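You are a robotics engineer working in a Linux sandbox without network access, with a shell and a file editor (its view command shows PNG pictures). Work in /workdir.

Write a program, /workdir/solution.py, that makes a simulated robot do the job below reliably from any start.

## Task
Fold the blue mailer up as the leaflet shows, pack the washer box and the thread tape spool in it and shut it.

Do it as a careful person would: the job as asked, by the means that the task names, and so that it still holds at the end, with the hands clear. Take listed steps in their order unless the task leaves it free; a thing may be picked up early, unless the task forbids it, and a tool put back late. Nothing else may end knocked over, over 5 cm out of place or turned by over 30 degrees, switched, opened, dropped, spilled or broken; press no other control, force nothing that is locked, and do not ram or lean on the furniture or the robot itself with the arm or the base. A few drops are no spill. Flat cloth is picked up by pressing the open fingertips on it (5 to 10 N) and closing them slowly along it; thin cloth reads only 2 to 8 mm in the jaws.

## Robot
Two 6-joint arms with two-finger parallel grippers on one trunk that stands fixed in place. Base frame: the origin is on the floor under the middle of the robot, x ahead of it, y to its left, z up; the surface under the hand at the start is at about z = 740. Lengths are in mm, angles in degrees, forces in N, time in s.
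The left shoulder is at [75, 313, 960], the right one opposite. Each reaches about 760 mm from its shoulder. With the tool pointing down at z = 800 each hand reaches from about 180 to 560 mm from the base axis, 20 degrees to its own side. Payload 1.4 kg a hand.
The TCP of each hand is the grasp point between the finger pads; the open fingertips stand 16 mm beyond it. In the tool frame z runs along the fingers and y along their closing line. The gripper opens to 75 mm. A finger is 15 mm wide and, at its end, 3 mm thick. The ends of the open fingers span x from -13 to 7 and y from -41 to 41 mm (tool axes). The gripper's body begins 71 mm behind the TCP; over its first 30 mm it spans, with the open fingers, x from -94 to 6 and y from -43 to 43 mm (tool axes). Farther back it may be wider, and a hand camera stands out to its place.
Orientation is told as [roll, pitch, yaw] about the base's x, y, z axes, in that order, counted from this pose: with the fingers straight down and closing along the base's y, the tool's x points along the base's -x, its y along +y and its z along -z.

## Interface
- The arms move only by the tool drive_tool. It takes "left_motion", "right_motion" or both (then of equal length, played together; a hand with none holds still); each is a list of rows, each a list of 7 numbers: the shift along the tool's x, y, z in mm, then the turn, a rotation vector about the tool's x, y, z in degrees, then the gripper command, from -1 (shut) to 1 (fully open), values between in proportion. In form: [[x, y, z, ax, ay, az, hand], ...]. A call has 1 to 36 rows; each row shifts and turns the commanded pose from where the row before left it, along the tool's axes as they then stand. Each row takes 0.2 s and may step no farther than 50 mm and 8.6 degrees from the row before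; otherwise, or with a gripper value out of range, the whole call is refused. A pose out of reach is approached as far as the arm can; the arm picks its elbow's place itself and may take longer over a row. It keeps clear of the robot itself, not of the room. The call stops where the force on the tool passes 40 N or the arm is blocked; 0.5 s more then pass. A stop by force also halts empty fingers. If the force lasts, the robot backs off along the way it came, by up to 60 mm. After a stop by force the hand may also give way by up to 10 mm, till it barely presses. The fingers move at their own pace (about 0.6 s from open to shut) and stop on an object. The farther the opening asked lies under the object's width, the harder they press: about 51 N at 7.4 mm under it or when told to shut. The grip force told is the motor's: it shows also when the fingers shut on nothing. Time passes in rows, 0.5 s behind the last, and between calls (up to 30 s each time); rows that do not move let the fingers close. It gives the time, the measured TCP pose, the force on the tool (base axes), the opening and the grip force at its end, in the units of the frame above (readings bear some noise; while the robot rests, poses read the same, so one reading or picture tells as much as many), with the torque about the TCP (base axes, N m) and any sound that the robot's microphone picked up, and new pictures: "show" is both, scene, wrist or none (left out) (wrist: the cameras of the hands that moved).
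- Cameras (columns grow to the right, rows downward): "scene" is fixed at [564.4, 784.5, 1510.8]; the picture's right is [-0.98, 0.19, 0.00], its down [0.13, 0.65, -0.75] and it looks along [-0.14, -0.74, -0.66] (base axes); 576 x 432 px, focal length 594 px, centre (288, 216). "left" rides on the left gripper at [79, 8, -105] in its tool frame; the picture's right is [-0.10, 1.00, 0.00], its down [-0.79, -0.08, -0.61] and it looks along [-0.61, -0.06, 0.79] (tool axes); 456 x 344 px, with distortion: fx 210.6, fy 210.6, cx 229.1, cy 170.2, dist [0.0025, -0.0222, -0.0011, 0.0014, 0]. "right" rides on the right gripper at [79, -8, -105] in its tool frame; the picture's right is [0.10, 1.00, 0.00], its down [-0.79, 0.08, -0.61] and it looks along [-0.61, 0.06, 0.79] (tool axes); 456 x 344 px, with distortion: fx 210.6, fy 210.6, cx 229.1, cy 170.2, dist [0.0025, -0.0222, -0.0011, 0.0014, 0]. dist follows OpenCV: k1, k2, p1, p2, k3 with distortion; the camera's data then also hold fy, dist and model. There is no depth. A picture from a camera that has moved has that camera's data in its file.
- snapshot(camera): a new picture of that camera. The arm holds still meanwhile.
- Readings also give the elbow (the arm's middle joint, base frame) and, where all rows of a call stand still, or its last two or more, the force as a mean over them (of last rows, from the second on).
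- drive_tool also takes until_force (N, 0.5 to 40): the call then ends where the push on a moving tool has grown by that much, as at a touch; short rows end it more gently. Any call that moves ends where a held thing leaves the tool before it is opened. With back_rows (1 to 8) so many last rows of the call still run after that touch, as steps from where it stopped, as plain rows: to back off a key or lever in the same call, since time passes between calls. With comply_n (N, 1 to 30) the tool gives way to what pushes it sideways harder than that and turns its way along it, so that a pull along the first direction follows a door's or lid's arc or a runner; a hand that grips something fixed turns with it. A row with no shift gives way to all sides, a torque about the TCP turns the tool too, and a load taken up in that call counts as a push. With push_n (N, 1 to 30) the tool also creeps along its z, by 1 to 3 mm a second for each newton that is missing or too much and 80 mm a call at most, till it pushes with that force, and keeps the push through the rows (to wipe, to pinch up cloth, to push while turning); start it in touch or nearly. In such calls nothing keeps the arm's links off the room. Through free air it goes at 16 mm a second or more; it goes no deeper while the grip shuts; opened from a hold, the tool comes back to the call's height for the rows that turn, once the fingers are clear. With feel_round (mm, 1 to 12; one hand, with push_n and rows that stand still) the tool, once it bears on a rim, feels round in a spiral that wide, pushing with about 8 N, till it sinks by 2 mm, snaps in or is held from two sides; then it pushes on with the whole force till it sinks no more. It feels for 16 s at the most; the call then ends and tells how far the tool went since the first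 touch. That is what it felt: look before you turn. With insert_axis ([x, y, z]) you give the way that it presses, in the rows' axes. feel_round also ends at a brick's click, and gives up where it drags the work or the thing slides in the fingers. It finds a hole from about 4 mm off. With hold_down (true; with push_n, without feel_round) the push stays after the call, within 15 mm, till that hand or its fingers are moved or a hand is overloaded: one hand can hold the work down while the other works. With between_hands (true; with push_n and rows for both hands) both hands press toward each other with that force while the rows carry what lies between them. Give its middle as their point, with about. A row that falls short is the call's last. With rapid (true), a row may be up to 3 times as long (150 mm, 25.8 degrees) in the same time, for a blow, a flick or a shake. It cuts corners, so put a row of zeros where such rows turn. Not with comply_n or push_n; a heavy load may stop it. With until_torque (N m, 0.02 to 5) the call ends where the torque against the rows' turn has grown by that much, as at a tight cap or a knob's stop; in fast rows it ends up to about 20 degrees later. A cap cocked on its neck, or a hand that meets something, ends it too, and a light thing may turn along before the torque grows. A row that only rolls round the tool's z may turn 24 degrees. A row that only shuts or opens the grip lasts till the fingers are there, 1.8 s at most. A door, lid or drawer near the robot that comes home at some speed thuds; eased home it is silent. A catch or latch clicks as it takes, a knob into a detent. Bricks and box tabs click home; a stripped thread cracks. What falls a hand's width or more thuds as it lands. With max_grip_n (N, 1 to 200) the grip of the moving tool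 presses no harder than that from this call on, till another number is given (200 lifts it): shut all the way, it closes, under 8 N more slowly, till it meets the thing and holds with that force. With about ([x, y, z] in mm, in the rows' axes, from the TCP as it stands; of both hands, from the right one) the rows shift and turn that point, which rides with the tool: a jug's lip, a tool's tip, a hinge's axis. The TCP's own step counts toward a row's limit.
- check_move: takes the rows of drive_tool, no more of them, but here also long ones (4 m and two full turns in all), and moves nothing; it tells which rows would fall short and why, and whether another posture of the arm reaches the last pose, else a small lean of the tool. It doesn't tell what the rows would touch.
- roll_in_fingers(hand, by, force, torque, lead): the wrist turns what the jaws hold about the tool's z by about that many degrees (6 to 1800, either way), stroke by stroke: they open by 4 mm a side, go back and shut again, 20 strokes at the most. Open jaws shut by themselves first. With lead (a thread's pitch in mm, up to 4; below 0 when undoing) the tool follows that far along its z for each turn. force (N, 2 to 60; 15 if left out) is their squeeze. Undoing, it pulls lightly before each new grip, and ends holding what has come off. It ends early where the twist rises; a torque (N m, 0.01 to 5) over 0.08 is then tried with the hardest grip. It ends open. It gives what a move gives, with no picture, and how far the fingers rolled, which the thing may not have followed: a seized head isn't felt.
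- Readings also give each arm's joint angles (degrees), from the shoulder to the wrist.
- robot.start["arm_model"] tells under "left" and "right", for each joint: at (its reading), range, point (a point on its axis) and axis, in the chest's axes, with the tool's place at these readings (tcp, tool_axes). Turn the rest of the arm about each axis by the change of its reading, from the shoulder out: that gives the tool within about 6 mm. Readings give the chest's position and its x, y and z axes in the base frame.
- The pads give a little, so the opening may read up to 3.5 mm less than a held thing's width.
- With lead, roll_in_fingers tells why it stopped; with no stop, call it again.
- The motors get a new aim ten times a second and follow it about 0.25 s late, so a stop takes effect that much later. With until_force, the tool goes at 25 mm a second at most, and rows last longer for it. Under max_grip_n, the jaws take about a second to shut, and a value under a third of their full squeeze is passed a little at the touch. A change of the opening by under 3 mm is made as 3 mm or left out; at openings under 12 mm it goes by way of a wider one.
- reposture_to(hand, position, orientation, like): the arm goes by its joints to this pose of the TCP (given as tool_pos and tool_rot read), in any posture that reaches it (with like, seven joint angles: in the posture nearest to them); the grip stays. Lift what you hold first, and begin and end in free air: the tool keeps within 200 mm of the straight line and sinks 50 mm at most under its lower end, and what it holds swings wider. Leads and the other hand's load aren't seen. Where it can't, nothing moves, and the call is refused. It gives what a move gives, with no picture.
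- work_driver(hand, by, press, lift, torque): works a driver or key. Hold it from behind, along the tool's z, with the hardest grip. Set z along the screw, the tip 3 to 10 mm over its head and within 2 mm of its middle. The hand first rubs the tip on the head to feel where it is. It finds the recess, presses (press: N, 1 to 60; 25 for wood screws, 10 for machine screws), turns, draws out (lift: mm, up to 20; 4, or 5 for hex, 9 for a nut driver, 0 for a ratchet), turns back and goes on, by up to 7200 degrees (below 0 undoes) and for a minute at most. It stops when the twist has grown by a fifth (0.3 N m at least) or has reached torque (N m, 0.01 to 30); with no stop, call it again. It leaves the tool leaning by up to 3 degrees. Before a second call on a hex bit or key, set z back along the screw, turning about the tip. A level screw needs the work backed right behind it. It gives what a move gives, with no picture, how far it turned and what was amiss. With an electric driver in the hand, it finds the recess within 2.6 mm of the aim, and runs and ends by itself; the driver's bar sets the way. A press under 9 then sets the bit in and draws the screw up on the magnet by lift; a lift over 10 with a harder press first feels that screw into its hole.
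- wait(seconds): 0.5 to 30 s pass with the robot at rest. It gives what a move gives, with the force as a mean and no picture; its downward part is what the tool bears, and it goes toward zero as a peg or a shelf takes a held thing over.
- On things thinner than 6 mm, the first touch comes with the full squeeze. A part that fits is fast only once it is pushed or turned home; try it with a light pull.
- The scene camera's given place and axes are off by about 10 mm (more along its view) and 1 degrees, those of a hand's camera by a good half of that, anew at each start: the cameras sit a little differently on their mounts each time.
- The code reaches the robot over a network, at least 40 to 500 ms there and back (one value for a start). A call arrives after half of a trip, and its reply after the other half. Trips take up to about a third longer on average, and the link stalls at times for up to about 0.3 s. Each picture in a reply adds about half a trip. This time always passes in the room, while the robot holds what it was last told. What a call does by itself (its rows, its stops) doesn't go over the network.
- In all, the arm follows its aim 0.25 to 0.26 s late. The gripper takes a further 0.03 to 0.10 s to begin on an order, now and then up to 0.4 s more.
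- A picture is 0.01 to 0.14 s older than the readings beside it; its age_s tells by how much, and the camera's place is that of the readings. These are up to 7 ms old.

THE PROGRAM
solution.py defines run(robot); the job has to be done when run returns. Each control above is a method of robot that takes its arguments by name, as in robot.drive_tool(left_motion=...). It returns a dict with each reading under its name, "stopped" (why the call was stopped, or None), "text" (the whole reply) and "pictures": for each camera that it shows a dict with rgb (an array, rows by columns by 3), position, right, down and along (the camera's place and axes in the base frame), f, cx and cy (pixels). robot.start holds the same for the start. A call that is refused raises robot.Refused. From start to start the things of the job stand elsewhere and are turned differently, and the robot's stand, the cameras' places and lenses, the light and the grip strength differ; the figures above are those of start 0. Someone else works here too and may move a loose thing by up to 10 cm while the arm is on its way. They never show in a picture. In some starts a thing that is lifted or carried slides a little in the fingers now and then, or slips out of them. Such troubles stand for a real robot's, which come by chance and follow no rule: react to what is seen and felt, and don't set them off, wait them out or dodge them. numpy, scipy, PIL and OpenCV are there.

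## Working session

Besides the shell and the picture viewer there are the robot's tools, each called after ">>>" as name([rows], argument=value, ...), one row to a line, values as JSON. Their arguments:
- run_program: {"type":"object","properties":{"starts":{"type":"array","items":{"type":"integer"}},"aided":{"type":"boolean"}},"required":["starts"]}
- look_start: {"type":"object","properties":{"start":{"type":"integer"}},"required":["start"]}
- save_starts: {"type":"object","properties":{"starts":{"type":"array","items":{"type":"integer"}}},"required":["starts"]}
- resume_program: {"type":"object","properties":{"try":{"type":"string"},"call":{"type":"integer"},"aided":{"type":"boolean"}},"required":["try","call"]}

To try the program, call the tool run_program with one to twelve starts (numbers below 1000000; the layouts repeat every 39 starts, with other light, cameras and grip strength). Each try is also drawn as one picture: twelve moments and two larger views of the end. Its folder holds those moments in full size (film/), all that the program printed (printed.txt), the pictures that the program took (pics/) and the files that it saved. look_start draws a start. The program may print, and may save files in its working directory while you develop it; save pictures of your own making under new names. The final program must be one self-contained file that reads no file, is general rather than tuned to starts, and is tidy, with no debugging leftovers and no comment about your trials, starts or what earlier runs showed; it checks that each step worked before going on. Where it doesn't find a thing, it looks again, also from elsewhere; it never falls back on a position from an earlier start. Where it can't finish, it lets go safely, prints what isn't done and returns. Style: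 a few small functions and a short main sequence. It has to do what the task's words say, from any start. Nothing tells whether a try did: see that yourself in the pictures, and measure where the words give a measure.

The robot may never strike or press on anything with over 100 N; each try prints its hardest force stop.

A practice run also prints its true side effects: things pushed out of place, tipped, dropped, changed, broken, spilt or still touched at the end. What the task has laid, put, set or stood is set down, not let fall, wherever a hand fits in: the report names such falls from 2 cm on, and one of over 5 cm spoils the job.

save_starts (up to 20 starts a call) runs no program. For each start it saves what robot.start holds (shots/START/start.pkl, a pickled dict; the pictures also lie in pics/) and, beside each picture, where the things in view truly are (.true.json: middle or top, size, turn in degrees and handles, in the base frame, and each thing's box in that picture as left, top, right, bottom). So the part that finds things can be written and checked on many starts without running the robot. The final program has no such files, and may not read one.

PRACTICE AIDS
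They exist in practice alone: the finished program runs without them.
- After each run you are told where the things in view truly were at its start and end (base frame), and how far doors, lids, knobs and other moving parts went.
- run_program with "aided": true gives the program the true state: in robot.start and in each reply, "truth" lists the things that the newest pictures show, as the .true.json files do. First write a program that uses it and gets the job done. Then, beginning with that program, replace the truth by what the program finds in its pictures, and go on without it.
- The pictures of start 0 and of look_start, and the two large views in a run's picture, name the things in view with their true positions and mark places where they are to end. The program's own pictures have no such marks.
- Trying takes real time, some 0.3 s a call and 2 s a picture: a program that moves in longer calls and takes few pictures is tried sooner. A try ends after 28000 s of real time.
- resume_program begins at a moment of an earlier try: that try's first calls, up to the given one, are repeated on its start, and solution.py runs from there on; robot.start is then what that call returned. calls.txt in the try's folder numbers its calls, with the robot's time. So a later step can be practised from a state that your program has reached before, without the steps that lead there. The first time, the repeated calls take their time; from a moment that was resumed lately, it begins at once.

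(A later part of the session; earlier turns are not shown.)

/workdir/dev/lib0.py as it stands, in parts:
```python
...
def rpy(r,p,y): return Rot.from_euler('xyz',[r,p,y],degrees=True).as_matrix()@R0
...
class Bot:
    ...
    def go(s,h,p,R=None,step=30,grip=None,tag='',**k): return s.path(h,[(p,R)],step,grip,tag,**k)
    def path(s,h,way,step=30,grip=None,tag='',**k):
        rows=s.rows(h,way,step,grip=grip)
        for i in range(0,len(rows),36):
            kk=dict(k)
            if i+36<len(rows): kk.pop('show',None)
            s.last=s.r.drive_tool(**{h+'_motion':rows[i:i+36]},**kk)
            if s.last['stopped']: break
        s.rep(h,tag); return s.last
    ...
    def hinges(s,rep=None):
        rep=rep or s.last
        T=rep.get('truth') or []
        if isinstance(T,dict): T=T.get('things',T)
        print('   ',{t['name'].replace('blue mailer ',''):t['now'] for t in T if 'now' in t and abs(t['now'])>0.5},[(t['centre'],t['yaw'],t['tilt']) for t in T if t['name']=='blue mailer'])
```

```bash
cd /workdir/runs/003_start0; ls . pics film; cut -c1-420 printed.txt; head -5 calls.txt | cut -c1-300
```

```text
.:
calls.txt
film
film.png
pics
printed.txt
solution.py

film:
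00_0s.png
01_5s.png
02_11s.png
03_15s.png
04_17s.png
05_19s.png
06_19s.png
07_22s.png
08_25s.png
09_28s.png
10_31s.png
11_31s.png

pics:
000_left.json
000_left.png
000_right.json
000_right.png
000_scene.json
000_scene.png
021_right.json
021_right.png
021_scene.json
021_scene.png
022_right.json
022_right.png
022_scene.json
022_scene.png
023_right.json
023_right.png
023_scene.json
023_scene.png
024_right.json
024_right.png
024_scene.json
024_scene.png
025_left.json
025_left.png
025_scene.json
025_scene.png
026_left.json
026_left.png
027_right.json
027_right.png
027_scene.json
027_scene.png
028_left.json
028_left.png
029_right.json
029_right.png
029_scene.json
029_scene.png
030_left.json
030_left.png
<class 'list'> [{'name': 'blue mailer', 'centre': [364.0, 16.0, 741.0], 'size': [176.0, 108.0, 3.0], 'yaw': -137.0, 'tilt': 0, 'foot_top_z': [740.0, 743.0]}, {'name': 'washer box', 'centre': [567.0, 229.0, 749.0], 'size': [65.0, 45.0, 18.0], 'yaw': -178.0, 'tilt': 0, 'foot_top_z': [740.0, 758.0]}, {'name': 'blue m
['Refused', 'start']
still r t0.8 p [269.2 -50.3 973.5] err [0.1 0.  0. ] [0. 0. 0.] F [0.0, 0.1, 0.0] o 75.0 
still r t1.5 p [269.2 -50.3 973.5] err [0.1 0.  0. ] [0. 0. 0.] F [0.6, 0.1, 0.2] o 75.0 
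still r t2.3 p [269.2 -50.3 973.5] err [0.1 0.  0. ] [0. 0. 0.] F [-0.3, 0.7, -0.3] o 75.0 
time_s: 2.3
left_tool_pos: [235.0, 491.8, 1023.6]
left_tool_rot: [0.8, 0.1, 0.1]
left_contact_force: [0.4, 0.4, -0.2]
left_mean force: [-0.04, 0.16, -0.16]
left_ft_torque: [0.0, 0.0, 0.0]
left_opening: 75.0
left_grasp_force: 0.0
left_joint angles: [-40.9, 4.4, 0.0, 90.1, 85.1, 90.7, -40.8]
left_elbow: [90.0, 326.1, 1223.0]
right_tool_pos: [269.2, -50.3, 973.5]
right_tool_rot: [0.1, -0.5, 0.2]
right_contact_force: [-0.3, 0.7, -0.3]
right_mean force: [-0.11, 0.07, -0.27]
right_ft_torque: [-0.02, 0.01, 0.05]
right_opening: 75.0
right_grasp_force: 0.2
right_joint angles: [44.7, 18.1, 0.0, 85.0, 76.6, 90.3, 44.6]
right_elbow: [132.1, -228.1, 1211.1]
right joints allow a turn about the tool's z of: [70.0, -170.0]
chest position: [-0.2, 0.0, 960.1]
chest axes: [[1.0, 0.0, 0.0], [0.0, 1.0, 0.0], [0.0, 0.0, 1.0]]
dict_keys(['stopped', 'text', 'time_s', 'left_tool_pos', 'left_tool_rot', 'left_contact_force', 'left_mean force', 'left_ft_torque', 'left_opening', 'left_grasp_force', 'left_joint angles', 'left_elbow', 'right_tool_pos', 'right_tool_rot', 'right_contact_force', 'right_mean force', 'right_ft_torque', 'right_opening', 'right_grasp_force', 'right_joint angles', 'right_elbow', "right joints allow a turn about the tool's
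down r t3.1 p [269.6 -49.6 957.4] err [0.5 0.7 3.9] [ 0.1 -0.1  0. ] F [1.5, 1.1, 1.8] o 75.0 
down r t3.8 p [269.4 -50.  939.9] err [0.3 0.3 6.4] [ 0.3 -0.3  0. ] F [1.7, 1.0, 2.2] o 75.0 
down r t4.6 p [268.8 -49.7 919.4] err [-0.3  0.6  5.9] [ 0.3 -0.3  0. ] F [1.3, 0.2, 1.5] o 75.0 
small x r t5.4 p [269.4 -50.3 917.5] err [-1.7  0.   4. ] [ 0.1 -0.1 -0.1] F [-1.6, -0.7, 0.9] o 75.0 
small x r t6.2 p [269.9 -50.9 915.6] err [-3.2 -0.6  2.1] [-0.2  0.2 -0.1] F [-2.5, -1.0, 0.9] o 75.0 
small x r t7.0 p [271.  -52.5 915. ] err [-4.1 -2.2  1.5] [-0.3  0.2 -0.2] F [-3.9, -2.6, -0.7] o 75.0 
small x r t7.7 p [273.3 -51.6 914.8] err [-3.8 -1.3  1.3] [-0.2  0.2 -0.2] F [-4.5, -3.1, -0.8] o 75.0 
small y r t8.5 p [274.4 -50.2 914.2] err [-2.7 -1.9  0.7] [-0.2  0.2 -0.2] F [-3.1, -2.3, -1.0] o 75.0 
small y r t9.2 p [274.8 -48.  914.5] err [-2.3 -1.7  1. ] [-0.1  0.1 -0. ] F [-5.0, -5.3, -2.2] o 75.0 
small y r t10.0 p [276.1 -46.3 914.6] err [-1.  -2.   1.1] [0. 0. 0.] F [-3.6, -4.1, -0.4] o 75.0 
small y r t10.8 p [277.1 -44.6 914.6] err [ 0.  -2.3  1.1] [ 0.1 -0.1  0. ] F [-2.5, -3.5, -0.6] o 75.0 
small z r t11.5 p [277.2 -44.2 916. ] err [ 0.1 -1.9  0.5] [ 0.1 -0.1  0. ] F [-2.8, -3.0, -1.8] o 75.0 
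small z r t12.3 p [277.3 -43.7 916.9] err [ 0.2 -1.4 -0.6] [ 0.1 -0.2  0.1] F [-3.5, -3.3, -0.7] o 75.0 
small z r t13.1 p [278.1 -43.4 919.3] err [ 1.  -1.1 -0.2] [ 0.2 -0.2  0.1] F [-3.2, -2.8, -0.7] o 75.0 
small z r t14.0 p [278.1 -43.2 921.5] err [ 1.  -0.9  0. ] [ 0.2 -0.2  0.1] F [-3.7, -4.1, -2.5] o 75.0 
 r t15.3 p [378.5 -18.3 883.3] err [-1.5  1.7  3.3] [ 0.  -0.6  0.1] F [-9.0, -6.6, -1.8] o 75.0 
 r t17.4 p [376.2 -20.1 814.7] err [-3.8 -0.1 -5.3] [-0.9  0.9  0.7] F [0.7, 1.1, -0.8] o 75.0 
 r t19.4 p [ 398.4 -196.3  895.6] err [-1.6  3.7 -4.4] [ 0.1  0.9 -0.1] F [4.5, 2.7, 1.3] o 75.0 
 r t21.6 p [380.2 -53.8 900.3] err [ 0.2 -3.8  0.3] [-0.4 -0.6 -1. ] F [-8.1, -5.5, -1.4] o 0.0 
 l t25.0 p [376.4 135.7 881.5] err [-3.6  5.7  1.5] [0.4 0.2 1. ] F [-4.5, 3.0, -0.8] o 75.0 
taken dict_keys(['stopped', 'text', 'taken', 'truth', 'pictures'])
 r t28.4 p [381.  -52.2 895.5] err [ 1.  -2.2 -4.5] [-0.7  0.3 -0.9] F [3.3, 3.0, 1.8] o 38.0 
 r t30.9 p [379.1 -50.  902.2] err [-0.9  0.   2.2] [ 0.1 -0.3  0.5] F [-1.8, 0.1, 1.0] o 75.0 
{'stopped': None, 'text': 'right hand would fall short: row 1 (row 1: joint 4 at its end (1 is at the shoulder); short by 437.0 mm and 0.0 degrees; no clear posture reaches the last pose from here)', 'right hand would fall short': 'row 1 (row 1: joint 4 at its end (1 is at the shoulder); short by 437.0 mm and 0.0 degrees; no clear posture reaches the last pose from here)', 'truth': [{'name': 'blue mailer', 'centre': 
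1 0.8 s drive_tool
2 1.5 s drive_tool
3 2.3 s drive_tool
4 3.1 s drive_tool
5 3.8 s drive_tool
```

```bash
cd /workdir/dev; cat > mont.py <<'E'
import sys,cv2,numpy as np,glob,os
# usage: mont.py out cols scale files...
out,cols,sc=sys.argv[1],int(sys.argv[2]),float(sys.argv[3]); fs=sys.argv[4:]
ims=[]
for f in fs:
    im=cv2.imread(f)
    if os.environ.get('CROP'):
        a=[int(v) for v in os.environ['CROP'].split(',')]; im=im[a[1]:a[3],a[0]:a[2]]
    if os.environ.get('GAM'): im=(255*(im/255.)**float(os.environ['GAM'])).astype(np.uint8)
    im=cv2.resize(im,None,fx=sc,fy=sc,interpolation=cv2.INTER_CUBIC if sc>1 else cv2.INTER_AREA)
    cv2.putText(im,os.path.basename(f)[:-4],(3,14),0,0.5,(0,0,255),1); ims.append(im)
H=max(i.shape[0] for i in ims);W=max(i.shape[1] for i in ims)
rows=-(-len(ims)//cols); M=np.zeros((rows*H,cols*W,3),np.uint8)
for k,i in enumerate(ims): M[k//cols*H:k//cols*H+i.shape[0],k%cols*W:k%cols*W+i.shape[1]]=i
cv2.imwrite(out,M)
E
cd ../runs/003_start0/pics; GAM=0.7 python3 /workdir/dev/mont.py /workdir/tmp/a.png 3 1.2 021_right.png 022_right.png 023_right.png 024_right.png 025_left.png 028_left.png 030_left.png 027_right.png 029_right.png; GAM=0.6 python3 /workdir/dev/mont.py /workdir/tmp/b.png 2 1.3 022_scene.png 023_scene.png 025_scene.png 027_scene.png
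```

```text
(no output)
```

View /workdir/tmp/a.png

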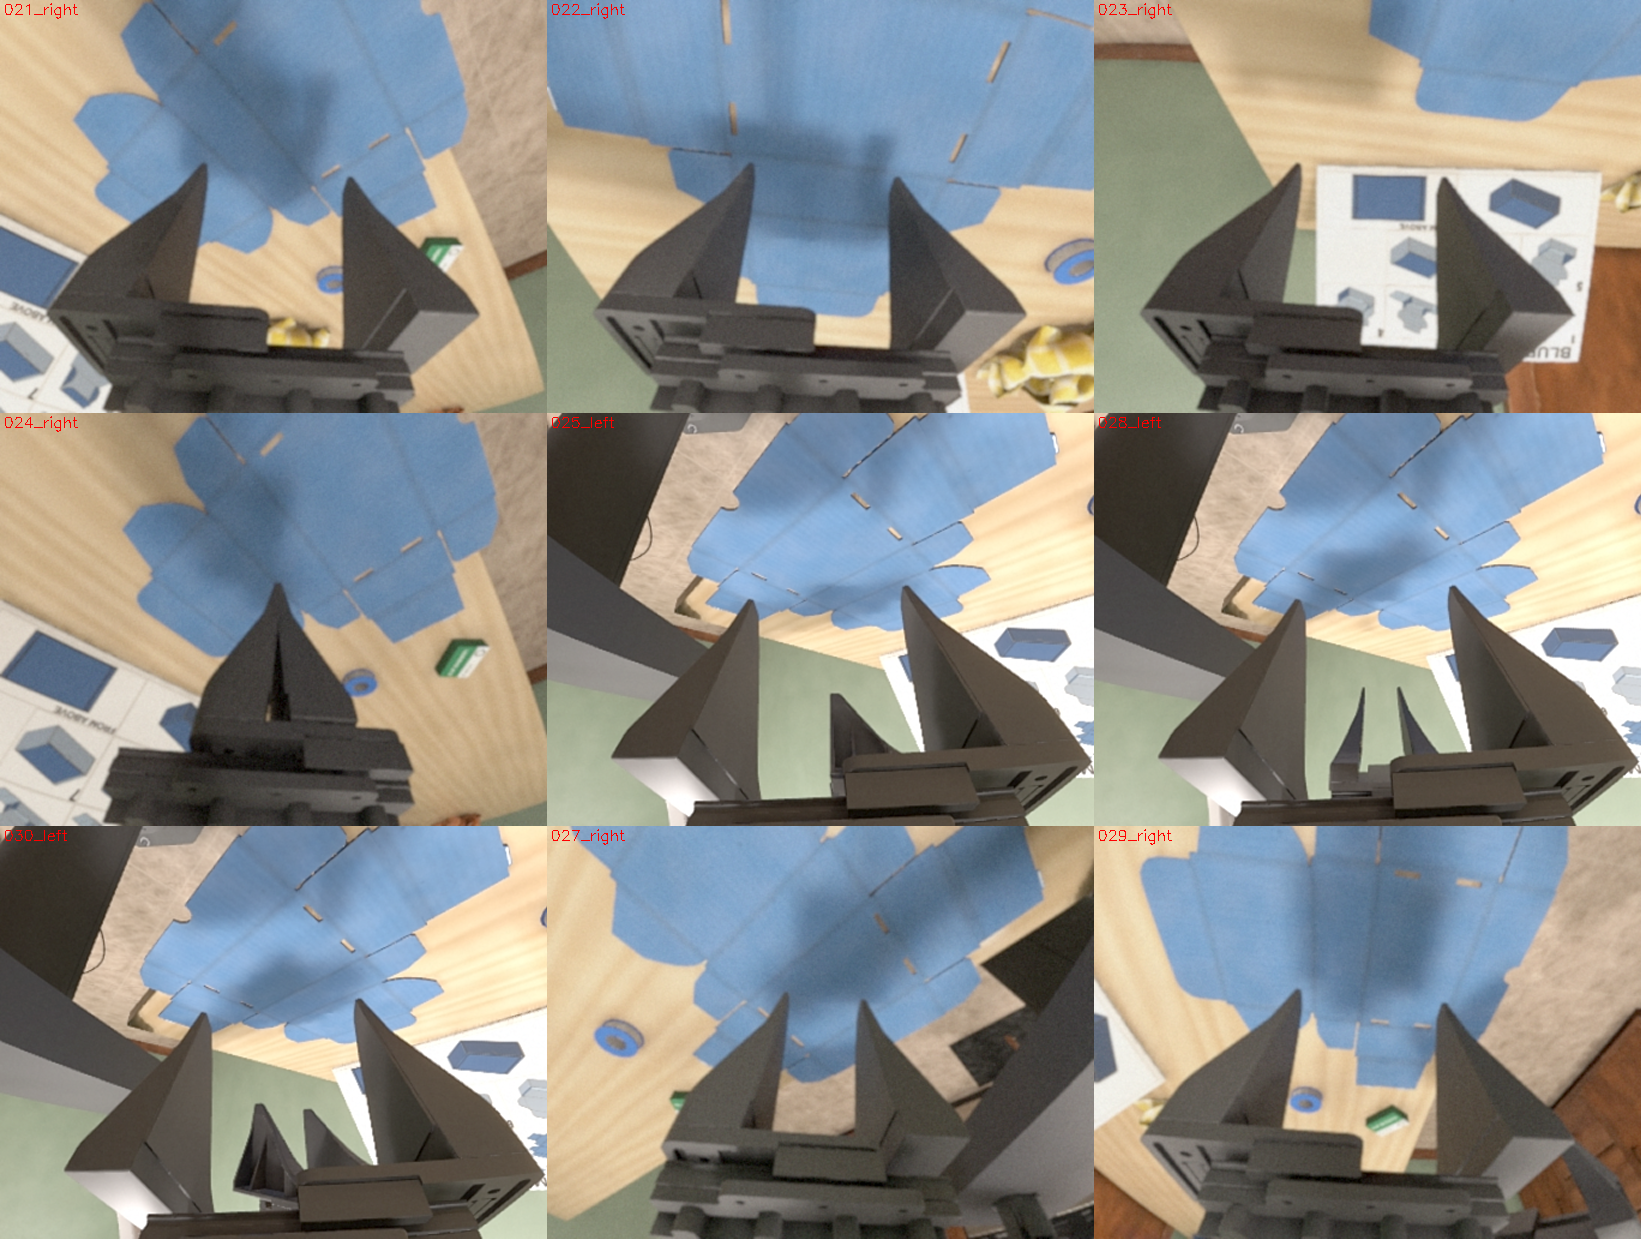

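View /workdir/tmp/b.png

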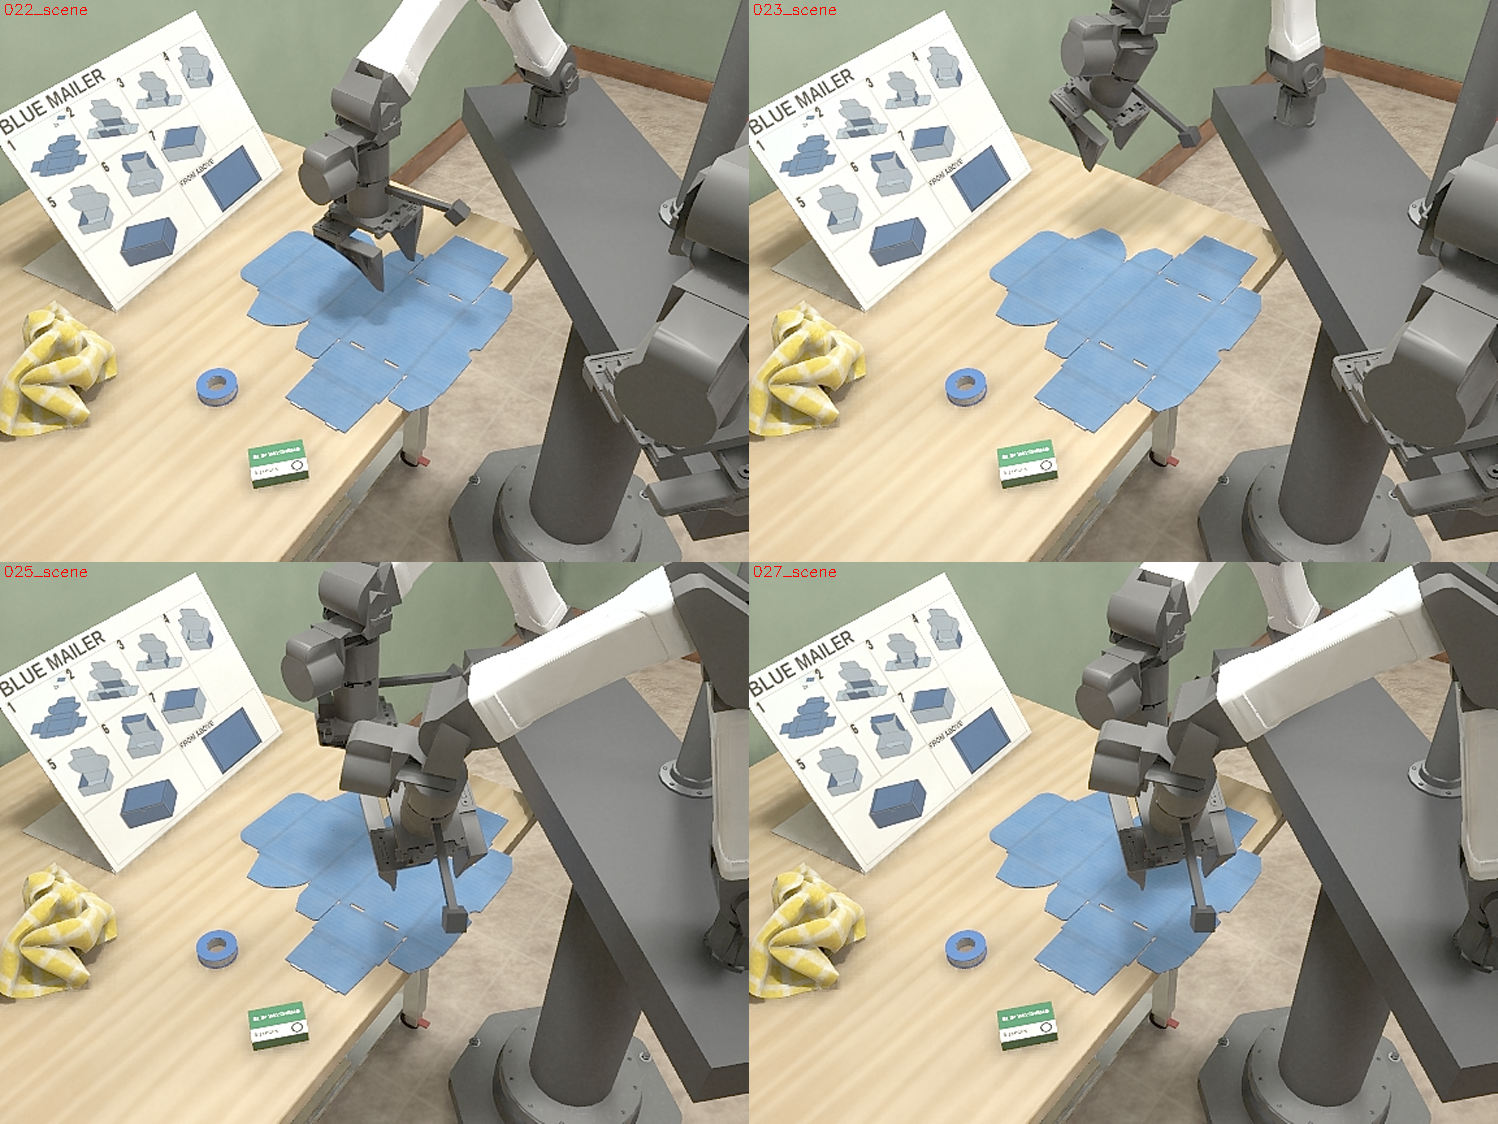

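```bash
cd /workdir/dev; cat > e2.py <<'E'
def run(robot):
    b=Bot(robot)
    m=[t for t in robot.start['truth'] if t['name']=='blue mailer'][0]
    a=np.radians(m['yaw']); M=np.array([[np.cos(a),-np.sin(a),0],[np.sin(a),np.cos(a),0],[0,0,1]]); c=np.array([*m['centre'][:2],740.])
    W=lambda x,y,z: c+M@[x,y,z]
    def tip(h,P,R,**k): return b.go(h,P-R[:,2]*16,R,**k)
    R=rpy(0,-25,43)
    tip('right',W(50,25,60),R,grip=-1)
    tip('right',W(50,25,15),R)
    for z in (8,4,0,-4,-8): tip('right',W(50,25,z),R,tag='press')
    L=rpy(0,-40,-47)
    tip('left',W(-45,-160,170),L,grip=-1)
    tip('left',W(-45,-150,0),L,show='both')
    def arc(th,r=45): th=np.radians(th); return W(-45,-54-r*np.cos(th),1.5+r*np.sin(th))
    for top in (30,60,90,110,130,150):
        if top==30:
            tip('left',W(-45,-150,-20),L); tip('left',arc(-20,48),L); cur=-20
        else:
            cur=now-20
            tip('left',arc(cur,85),L); tip('left',arc(cur,45),L)
        b.path('left',[(arc(t)-L[:,2]*16,L) for t in np.arange(cur,top+1,8)],show='scene',tag='top %d'%top); b.hinges()
        b.path('left',[(arc(t)-L[:,2]*16,L) for t in np.arange(top,max(top-75,-10),-8)],show='scene',tag='back'); b.hinges()
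        robot.wait(seconds=10); r=robot.snapshot(camera='scene'); b.hinges(r)
        now=[t['now'] for t in r['truth'] if t['name']=='blue mailer front wall'][0]
E
cat lib0.py e2.py > ../solution.py
```

```text
(no output)
```

>>> run_program(starts=[0], aided=true)

```text
start 0: the program ran to its end; ended at 127 s after 45 calls; force stops 0; side effects: returns is still touched; picture: runs/004_start0/film.png
truly, at the start (base frame, mm): blue mailer middle [364.0, 16.0, 741.0], turned -137.0 degrees; washer box middle [567.0, 229.0, 749.0], turned -178.0 degrees; blue mailer inside top [366.0, 13.0, 743.0], turned -137.0 degrees; thread tape spool middle [633.0, 96.0, 748.0], turned 35.0 degrees; blue mailer right outer wall middle [278.0, -65.0, 741.0], turned to -0.0 degrees (shut 90.0, open 0.0); blue mailer right wall top middle [254.0, -87.0, 741.0], turned to 0.0 degrees (shut 90.0, open 0.0); blue mailer right front ear middle [229.0, 1.0, 741.0], turned to -0.0 degrees (shut 90.0, open 0.0); blue mailer right inner wall middle [231.0, -109.0, 741.0], turned to 0.0 degrees (shut 90.0, open 0.0); blue mailer right back ear middle [340.0, -118.0, 741.0], turned to 0.0 degrees (shut 90.0, open 0.0); blue mailer front wall middle [307.0, 76.0, 741.0], turned to -0.0 degrees (shut 90.0, open 0.0); blue mailer back wall middle [421.0, -45.0, 741.0], turned to -0.0 degrees (shut 90.0, open 0.0); blue mailer right lid wing middle [405.0, -172.0, 741.0], turned to 0.0 degrees (shut 90.0, open 0.0); blue mailer lid middle [476.0, -104.0, 741.0], turned to -0.0 degrees (shut 90.0, open 0.0); blue mailer left front ear middle [387.0, 149.0, 741.0], turned to -0.0 degrees (shut 90.0, open 0.0); blue mailer left outer wall middle [449.0, 96.0, 741.0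], turned to -0.0 degrees (shut 90.0, open 0.0); blue mailer left back ear middle [499.0, 30.0, 741.0], turned to 0.0 degrees (shut 90.0, open 0.0)
truly, at the end (base frame, mm): blue mailer middle [389.0, 29.0, 746.0], turned -149.0 degrees; washer box middle [567.0, 229.0, 749.0], turned -178.0 degrees; blue mailer inside top [391.0, 25.0, 747.0], turned -149.0 degrees; thread tape spool middle [633.0, 96.0, 748.0], turned 35.0 degrees; blue mailer front wall middle [347.0, 99.0, 746.0], turned to -14.3 degrees (shut 90.0, open 0.0); blue mailer right back ear middle [338.0, -97.0, 742.0], turned to 1.3 degrees (shut 90.0, open 0.0); blue mailer right outer wall middle [288.0, -32.0, 747.0], turned to 1.3 degrees (shut 90.0, open 0.0); blue mailer back wall middle [432.0, -43.0, 742.0], turned to 4.9 degrees (shut 90.0, open 0.0); blue mailer right wall top middle [261.0, -49.0, 747.0], turned to 0.3 degrees (shut 90.0, open 0.0); blue mailer left front ear middle [441.0, 154.0, 747.0], turned to 0.9 degrees (shut 90.0, open 0.0); blue mailer right front ear middle [254.0, 42.0, 746.0], turned to 0.8 degrees (shut 90.0, open 0.0); blue mailer right inner wall middle [234.0, -65.0, 748.0], turned to 0.2 degrees (shut 90.0, open 0.0); blue mailer right lid wing middle [390.0, -163.0, 742.0], turned to 1.1 degrees (shut 90.0, open 0.0); blue mailer lid middle [474.0, -112.0, 742.0], turned to 0.4 degrees (shut 90.0, open 0.0); blue mailer left outer wall middle [490.0, 89.0, 746.0], turned to -0.3 degrees (shut 90.0, open 0.0); blue mailer left back ear middle [524.0, 14.0, 742.0], turned to 0.0 degrees (shut 90.0, open 0.0)
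truly, parts that move: blue mailer right outer wall turns from 90 (shut) to 0 (open) degrees: -0 at the start, -0 to 1.9 on the way, 1.3 at the end; blue mailer right wall top turns from 90 (shut) to 0 (open) degrees: 0 at the start, -0.1 to 0.3 on the way, 0.3 at the end; blue mailer right front ear turns from 90 (shut) to 0 (open) degrees: -0 at the start, -0 to 1.4 on the way, 0.8 at the end; blue mailer right inner wall turns from 90 (shut) to 0 (open) degrees: 0 at the start, -0.1 to 0.3 on the way, 0.2 at the end; blue mailer right back ear turns from 90 (shut) to 0 (open) degrees: 0 at the start, 0 to 1.6 on the way, 1.3 at the end; blue mailer front wall turns from 90 (shut) to 0 (open) degrees: -0 at the start, -59.3 to 1.3 on the way, -14.3 at the end; blue mailer back wall turns from 90 (shut) to 0 (open) degrees: -0 at the start, -0.4 to 11.3 on the way, 4.9 at the end; blue mailer right lid wing turns from 90 (shut) to 0 (open) degrees: 0 at the start, 0 to 1.4 on the way, 1.1 at the end
90.0, 26.0, 752.0], -147.0, 11)]
back l t74.8 p [331.2 116.7 785.3] err [ 2.3 -2.9  3.8] [ 0.  -0.2  0.2] F [0.8, -1.0, 1.7] o 0.0 
    {'front wall': -14.2, 'right back ear': 1.4, 'right outer wall': 1.4, 'back wall': 3.9, 'left front ear': 0.9, 'right front ear': 0.9, 'right lid wing': 1.2} [([389.0, 28.0, 747.0], -149.0, 4)]
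    {'front wall': -14.2, 'right back ear': 1.4, 'right outer wall': 1.4, 'back wall': 4.4, 'left front ear': 0.9, 'right front ear': 0.9, 'right lid wing': 1.2} [([389.0, 28.0, 746.0], -149.0, 4)]
 l t86.6 p [307.5 142.6 710.2] err [ 2.4 -2.5  4.2] [-0.1 -0.4  0.3] F [0.7, -2.3, 4.0] o 0.0 
 l t87.6 p [324.7 124.  726.9] err [-3.   3.1 -1.6] [ 0.3  0.5 -0.1] F [-0.2, 0.8, -4.7] o 0.0 
top 130 l t92.4 p [369.9  76.7 791.5] err [-1.1  2.2  1.2] [-0.1 -0.1 -0.3] F [-1.6, 1.0, 1.5] o 0.0 
    {'front wall': -14.3, 'right back ear': 1.4, 'right outer wall': 1.4, 'back wall': 4.6, 'left front ear': 0.9, 'right lid wing': 1.1, 'right front ear': 0.9} [([389.0, 28.0, 746.0], -149.0, 5)]
back l t95.0 p [335.9 110.7 790.5] err [-0.9 -0.4 -1.4] [0.6 0.7 0.3] F [3.4, -3.4, -2.8] o 0.0 
    {'front wall': -14.3, 'right back ear': 1.3, 'right outer wall': 1.4, 'back wall': 4.7, 'left front ear': 0.9, 'right front ear': 0.9, 'right lid wing': 1.1} [([389.0, 28.0, 746.0], -149.0, 5)]
    {'front wall': -14.3, 'right back ear': 1.3, 'right outer wall': 1.4, 'back wall': 4.7, 'left front ear': 0.9, 'right front ear': 0.9, 'right lid wing': 1.1} [([389.0, 28.0, 746.0], -149.0, 5)]
 l t107.0 p [308.3 142.9 710.7] err [ 3.1 -2.2  4.8] [-0.1 -0.4  0.3] F [0.5, -3.4, 3.7] o 0.0 
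 l t108.0 p [324.4 123.1 726.5] err [-3.3  2.2 -1.9] [ 0.4  0.6 -0.1] F [-1.0, 1.0, -4.2] o 0.0 
top 150 l t113.3 p [377.5  68.9 777.6] err [-2.1  3.6  1.1] [ 0.2  0.4 -0.3] F [-4.4, 3.4, 2.8] o 0.0 
    {'front wall': -14.3, 'right back ear': 1.3, 'right outer wall': 1.3, 'back wall': 4.9, 'left front ear': 0.9, 'right lid wing': 1.1, 'right front ear': 0.8} [([389.0, 28.0, 746.0], -149.0, 5)]
back l t115.9 p [344.5  98.6 796.2] err [-2.2 -1.9 -1.6] [0.6 0.7 0.2] F [2.5, -2.5, -0.8] o 0.0 
    {'front wall': -14.3, 'right back ear': 1.3, 'right outer wall': 1.3, 'back wall': 4.9, 'left front ear': 0.9, 'right front ear': 0.8, 'right lid wing': 1.1} [([389.0, 28.0, 746.0], -149.0, 5)]
    {'front wall': -14.3, 'right back ear': 1.3, 'right outer wall': 1.3, 'back wall': 4.9, 'left front ear': 0.9, 'right front ear': 0.8, 'right lid wing': 1.1} [([389.0, 29.0, 746.0], -149.0, 5)]
```

```bash
cd /workdir/runs/004_start0; head -24 printed.txt | cut -c1-250; ls pics | grep png | head -12
```

```text
 r t2.2 p [340.9 -38.4 819. ] err [1.4 2.6 4.5] [ 0.3 -0.4 -0.3] F [2.5, 2.5, 2.0] o 0.0 
 r t3.1 p [341.1 -39.9 774.3] err [1.6 1.1 4.8] [ 0.3 -0.5 -0.3] F [-0.5, 0.3, 3.3] o 0.0 
press r t3.9 p [339.6 -41.  766.3] err [ 0.1 -0.   3.8] [ 0.1 -0.3 -0.3] F [-1.4, 0.7, 2.6] o 0.0 
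press r t4.7 p [340.1 -40.2 762.6] err [0.6 0.8 4.1] [ 0.1 -0.3 -0.3] F [-0.1, 0.3, 2.3] o 0.0 
press r t5.4 p [340.3 -40.4 759.6] err [0.8 0.6 5.1] [ 0.1 -0.3 -0.3] F [-1.9, -1.4, 4.1] o 0.0 
press r t6.2 p [340.2 -40.3 759.3] err [0.7 0.7 8.8] [ 0.1 -0.3 -0.3] F [-1.2, 0.8, 6.1] o 0.0 
press r t7.0 p [340.  -40.2 759.1] err [ 0.5  0.8 12.6] [ 0.1 -0.3 -0.3] F [-2.5, -2.1, 10.5] o 0.0 
 l t9.9 p [282.  172.1 926.7] err [1.2 0.9 4.4] [-0.4 -0.3  0.2] F [0.6, 2.5, 3.0] o 0.0 
 l t11.7 p [290.3 163.3 756.1] err [ 2.7 -0.6  3.8] [-0.4 -0.6 -0.2] F [1.1, 0.2, 3.9] o 0.0 
 l t12.7 p [287.2 164.5 733.6] err [-0.4  0.6  1.3] [-0.   0.  -0.1] F [-0.1, 0.5, 4.6] o 0.0 
 l t13.7 p [316.  136.9 736.3] err [-6.3 10.2 -1. ] [1.2 0.8 0.7] F [-4.6, 8.1, 7.4] o 0.0 
top 30 l t15.6 p [323.6 127.5 771.5] err [-2.4  4.7 -3.4] [1.  0.3 0.4] F [0.1, 0.3, -3.4] o 0.0 
    {'front wall': 1.3} [([366.0, 15.0, 741.0], -138.0, 0)]
back l t17.2 p [327.5 125.  763.6] err [ 5.1 -1.6 11.4] [-0.2 -1.4  0.2] F [-4.9, 3.9, 14.6] o 0.0 
    {'front wall': -7.1, 'left front ear': 0.6, 'back wall': 1.3} [([366.0, 15.0, 743.0], -138.0, 1)]
    {'front wall': -7.5, 'left front ear': 0.7, 'back wall': 1.4} [([366.0, 15.0, 743.0], -138.0, 1)]
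 l t28.9 p [326.2 127.9 745.1] err [ 24.6 -20.9  30.6] [-5.8 -6.4 -0.6] F [-6.3, 4.3, 20.6] o 0.0 
 l t29.9 p [321.9 130.9 730.9] err [-3.9  8.  -2.1] [1.  0.5 0.7] F [-2.3, 5.0, 2.2] o 0.0 
top 60 l t32.8 p [335.1 112.6 788.8] err [-2.9  2.7 -4.1] [ 0.5  0.5 -0.2] F [-0.3, 1.2, -2.5] o 0.0 
    {'front wall': -27.1, 'right back ear': 1.3, 'back wall': 1.6, 'left front ear': 1.4, 'right front ear': 1.4, 'right lid wing': 1.3} [([354.0, 35.0, 743.0], -135.0, 2)]
back l t35.2 p [324.2 124.4 755.1] err [ 1.7 -2.1  4.5] [-0.  -0.2  0.2] F [-0.5, -1.2, 4.2] o 0.0 
    {'front wall': -28.5, 'left front ear': 1.4, 'right back ear': 1.3, 'back wall': 1.7, 'right front ear': 1.4, 'right lid wing': 1.3} [([354.0, 35.0, 743.0], -135.0, 2)]
    {'front wall': -28.6, 'left front ear': 1.4, 'right back ear': 1.2, 'back wall': 1.7, 'right front ear': 1.4, 'right lid wing': 1.3} [([354.0, 35.0, 743.0], -135.0, 2)]
 l t47.1 p [307.5 135.3 690.7] err [-7.2  0.5  0.7] [-0.   1.   0.1] F [-0.6, -0.2, 5.8] o 0.0 
000_left.png
000_right.png
000_scene.png
010_left.png
010_scene.png
013_scene.png
014_scene.png
017_scene.png
020_scene.png
021_scene.png
024_scene.png
027_scene.png
```

View /workdir/runs/004_start0/film.png

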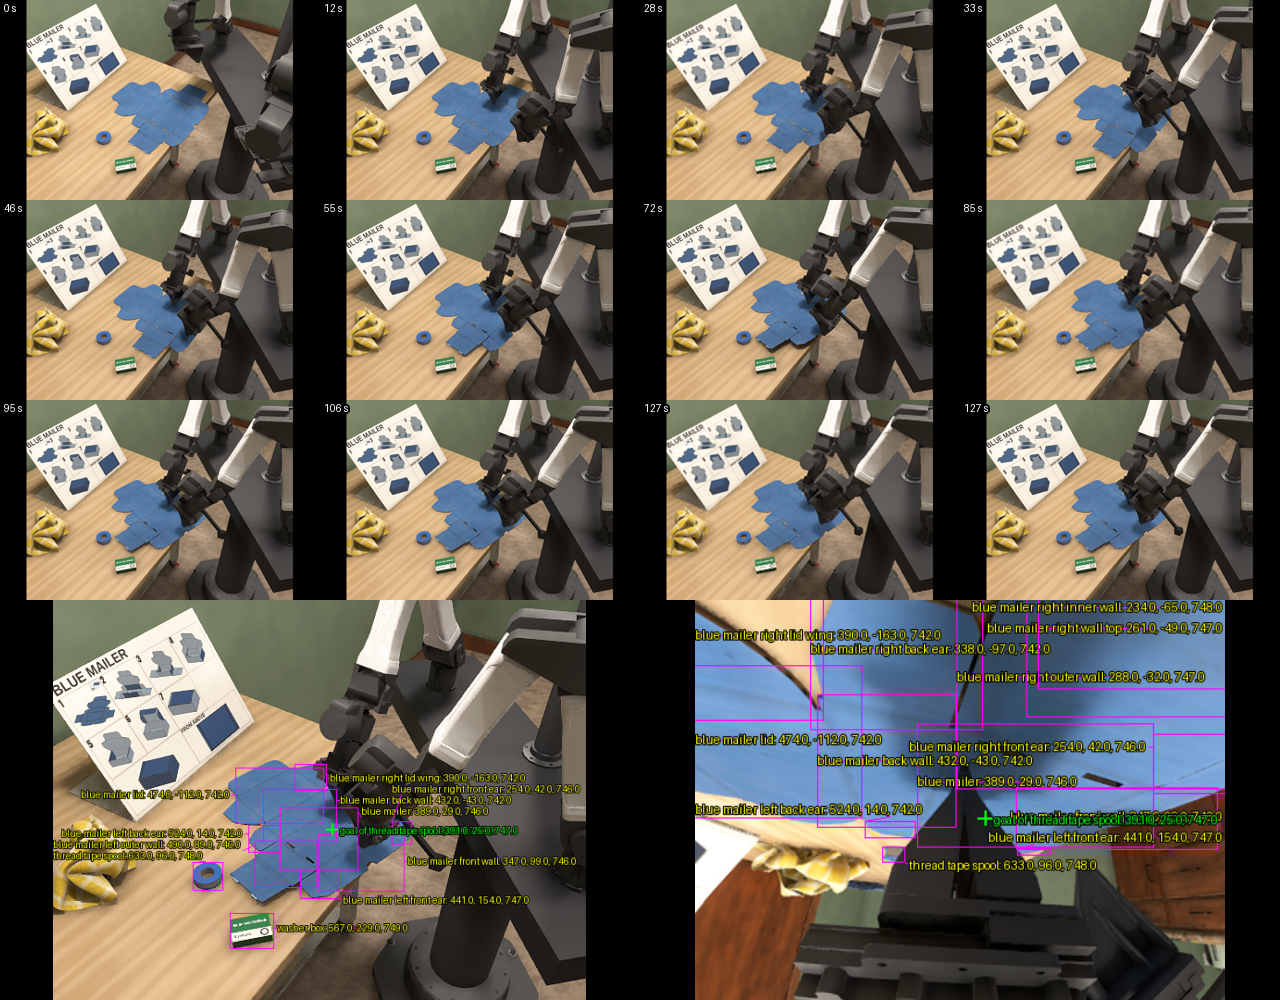

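```bash
cd /workdir/runs/003_start0/pics; CROP=130,0,456,180 python3 /workdir/dev/mont.py /workdir/tmp/a.png 1 3.6 025_left.png 022_right.png; cat 022_right.json
```

```text
{"position": [316.8, 32.2, 919.4], "right": [0.6255, 0.78, -0.0216], "down": [0.6262, -0.4853, 0.6103], "along": [0.4655, -0.3952, -0.7919], "f": 210.6, "cx": 229.1, "cy": 170.2, "fy": 210.6, "dist": [0.0025, -0.0222, -0.0011, 0.0014, 0], "model": "radial", "age_s": 0.04}
```

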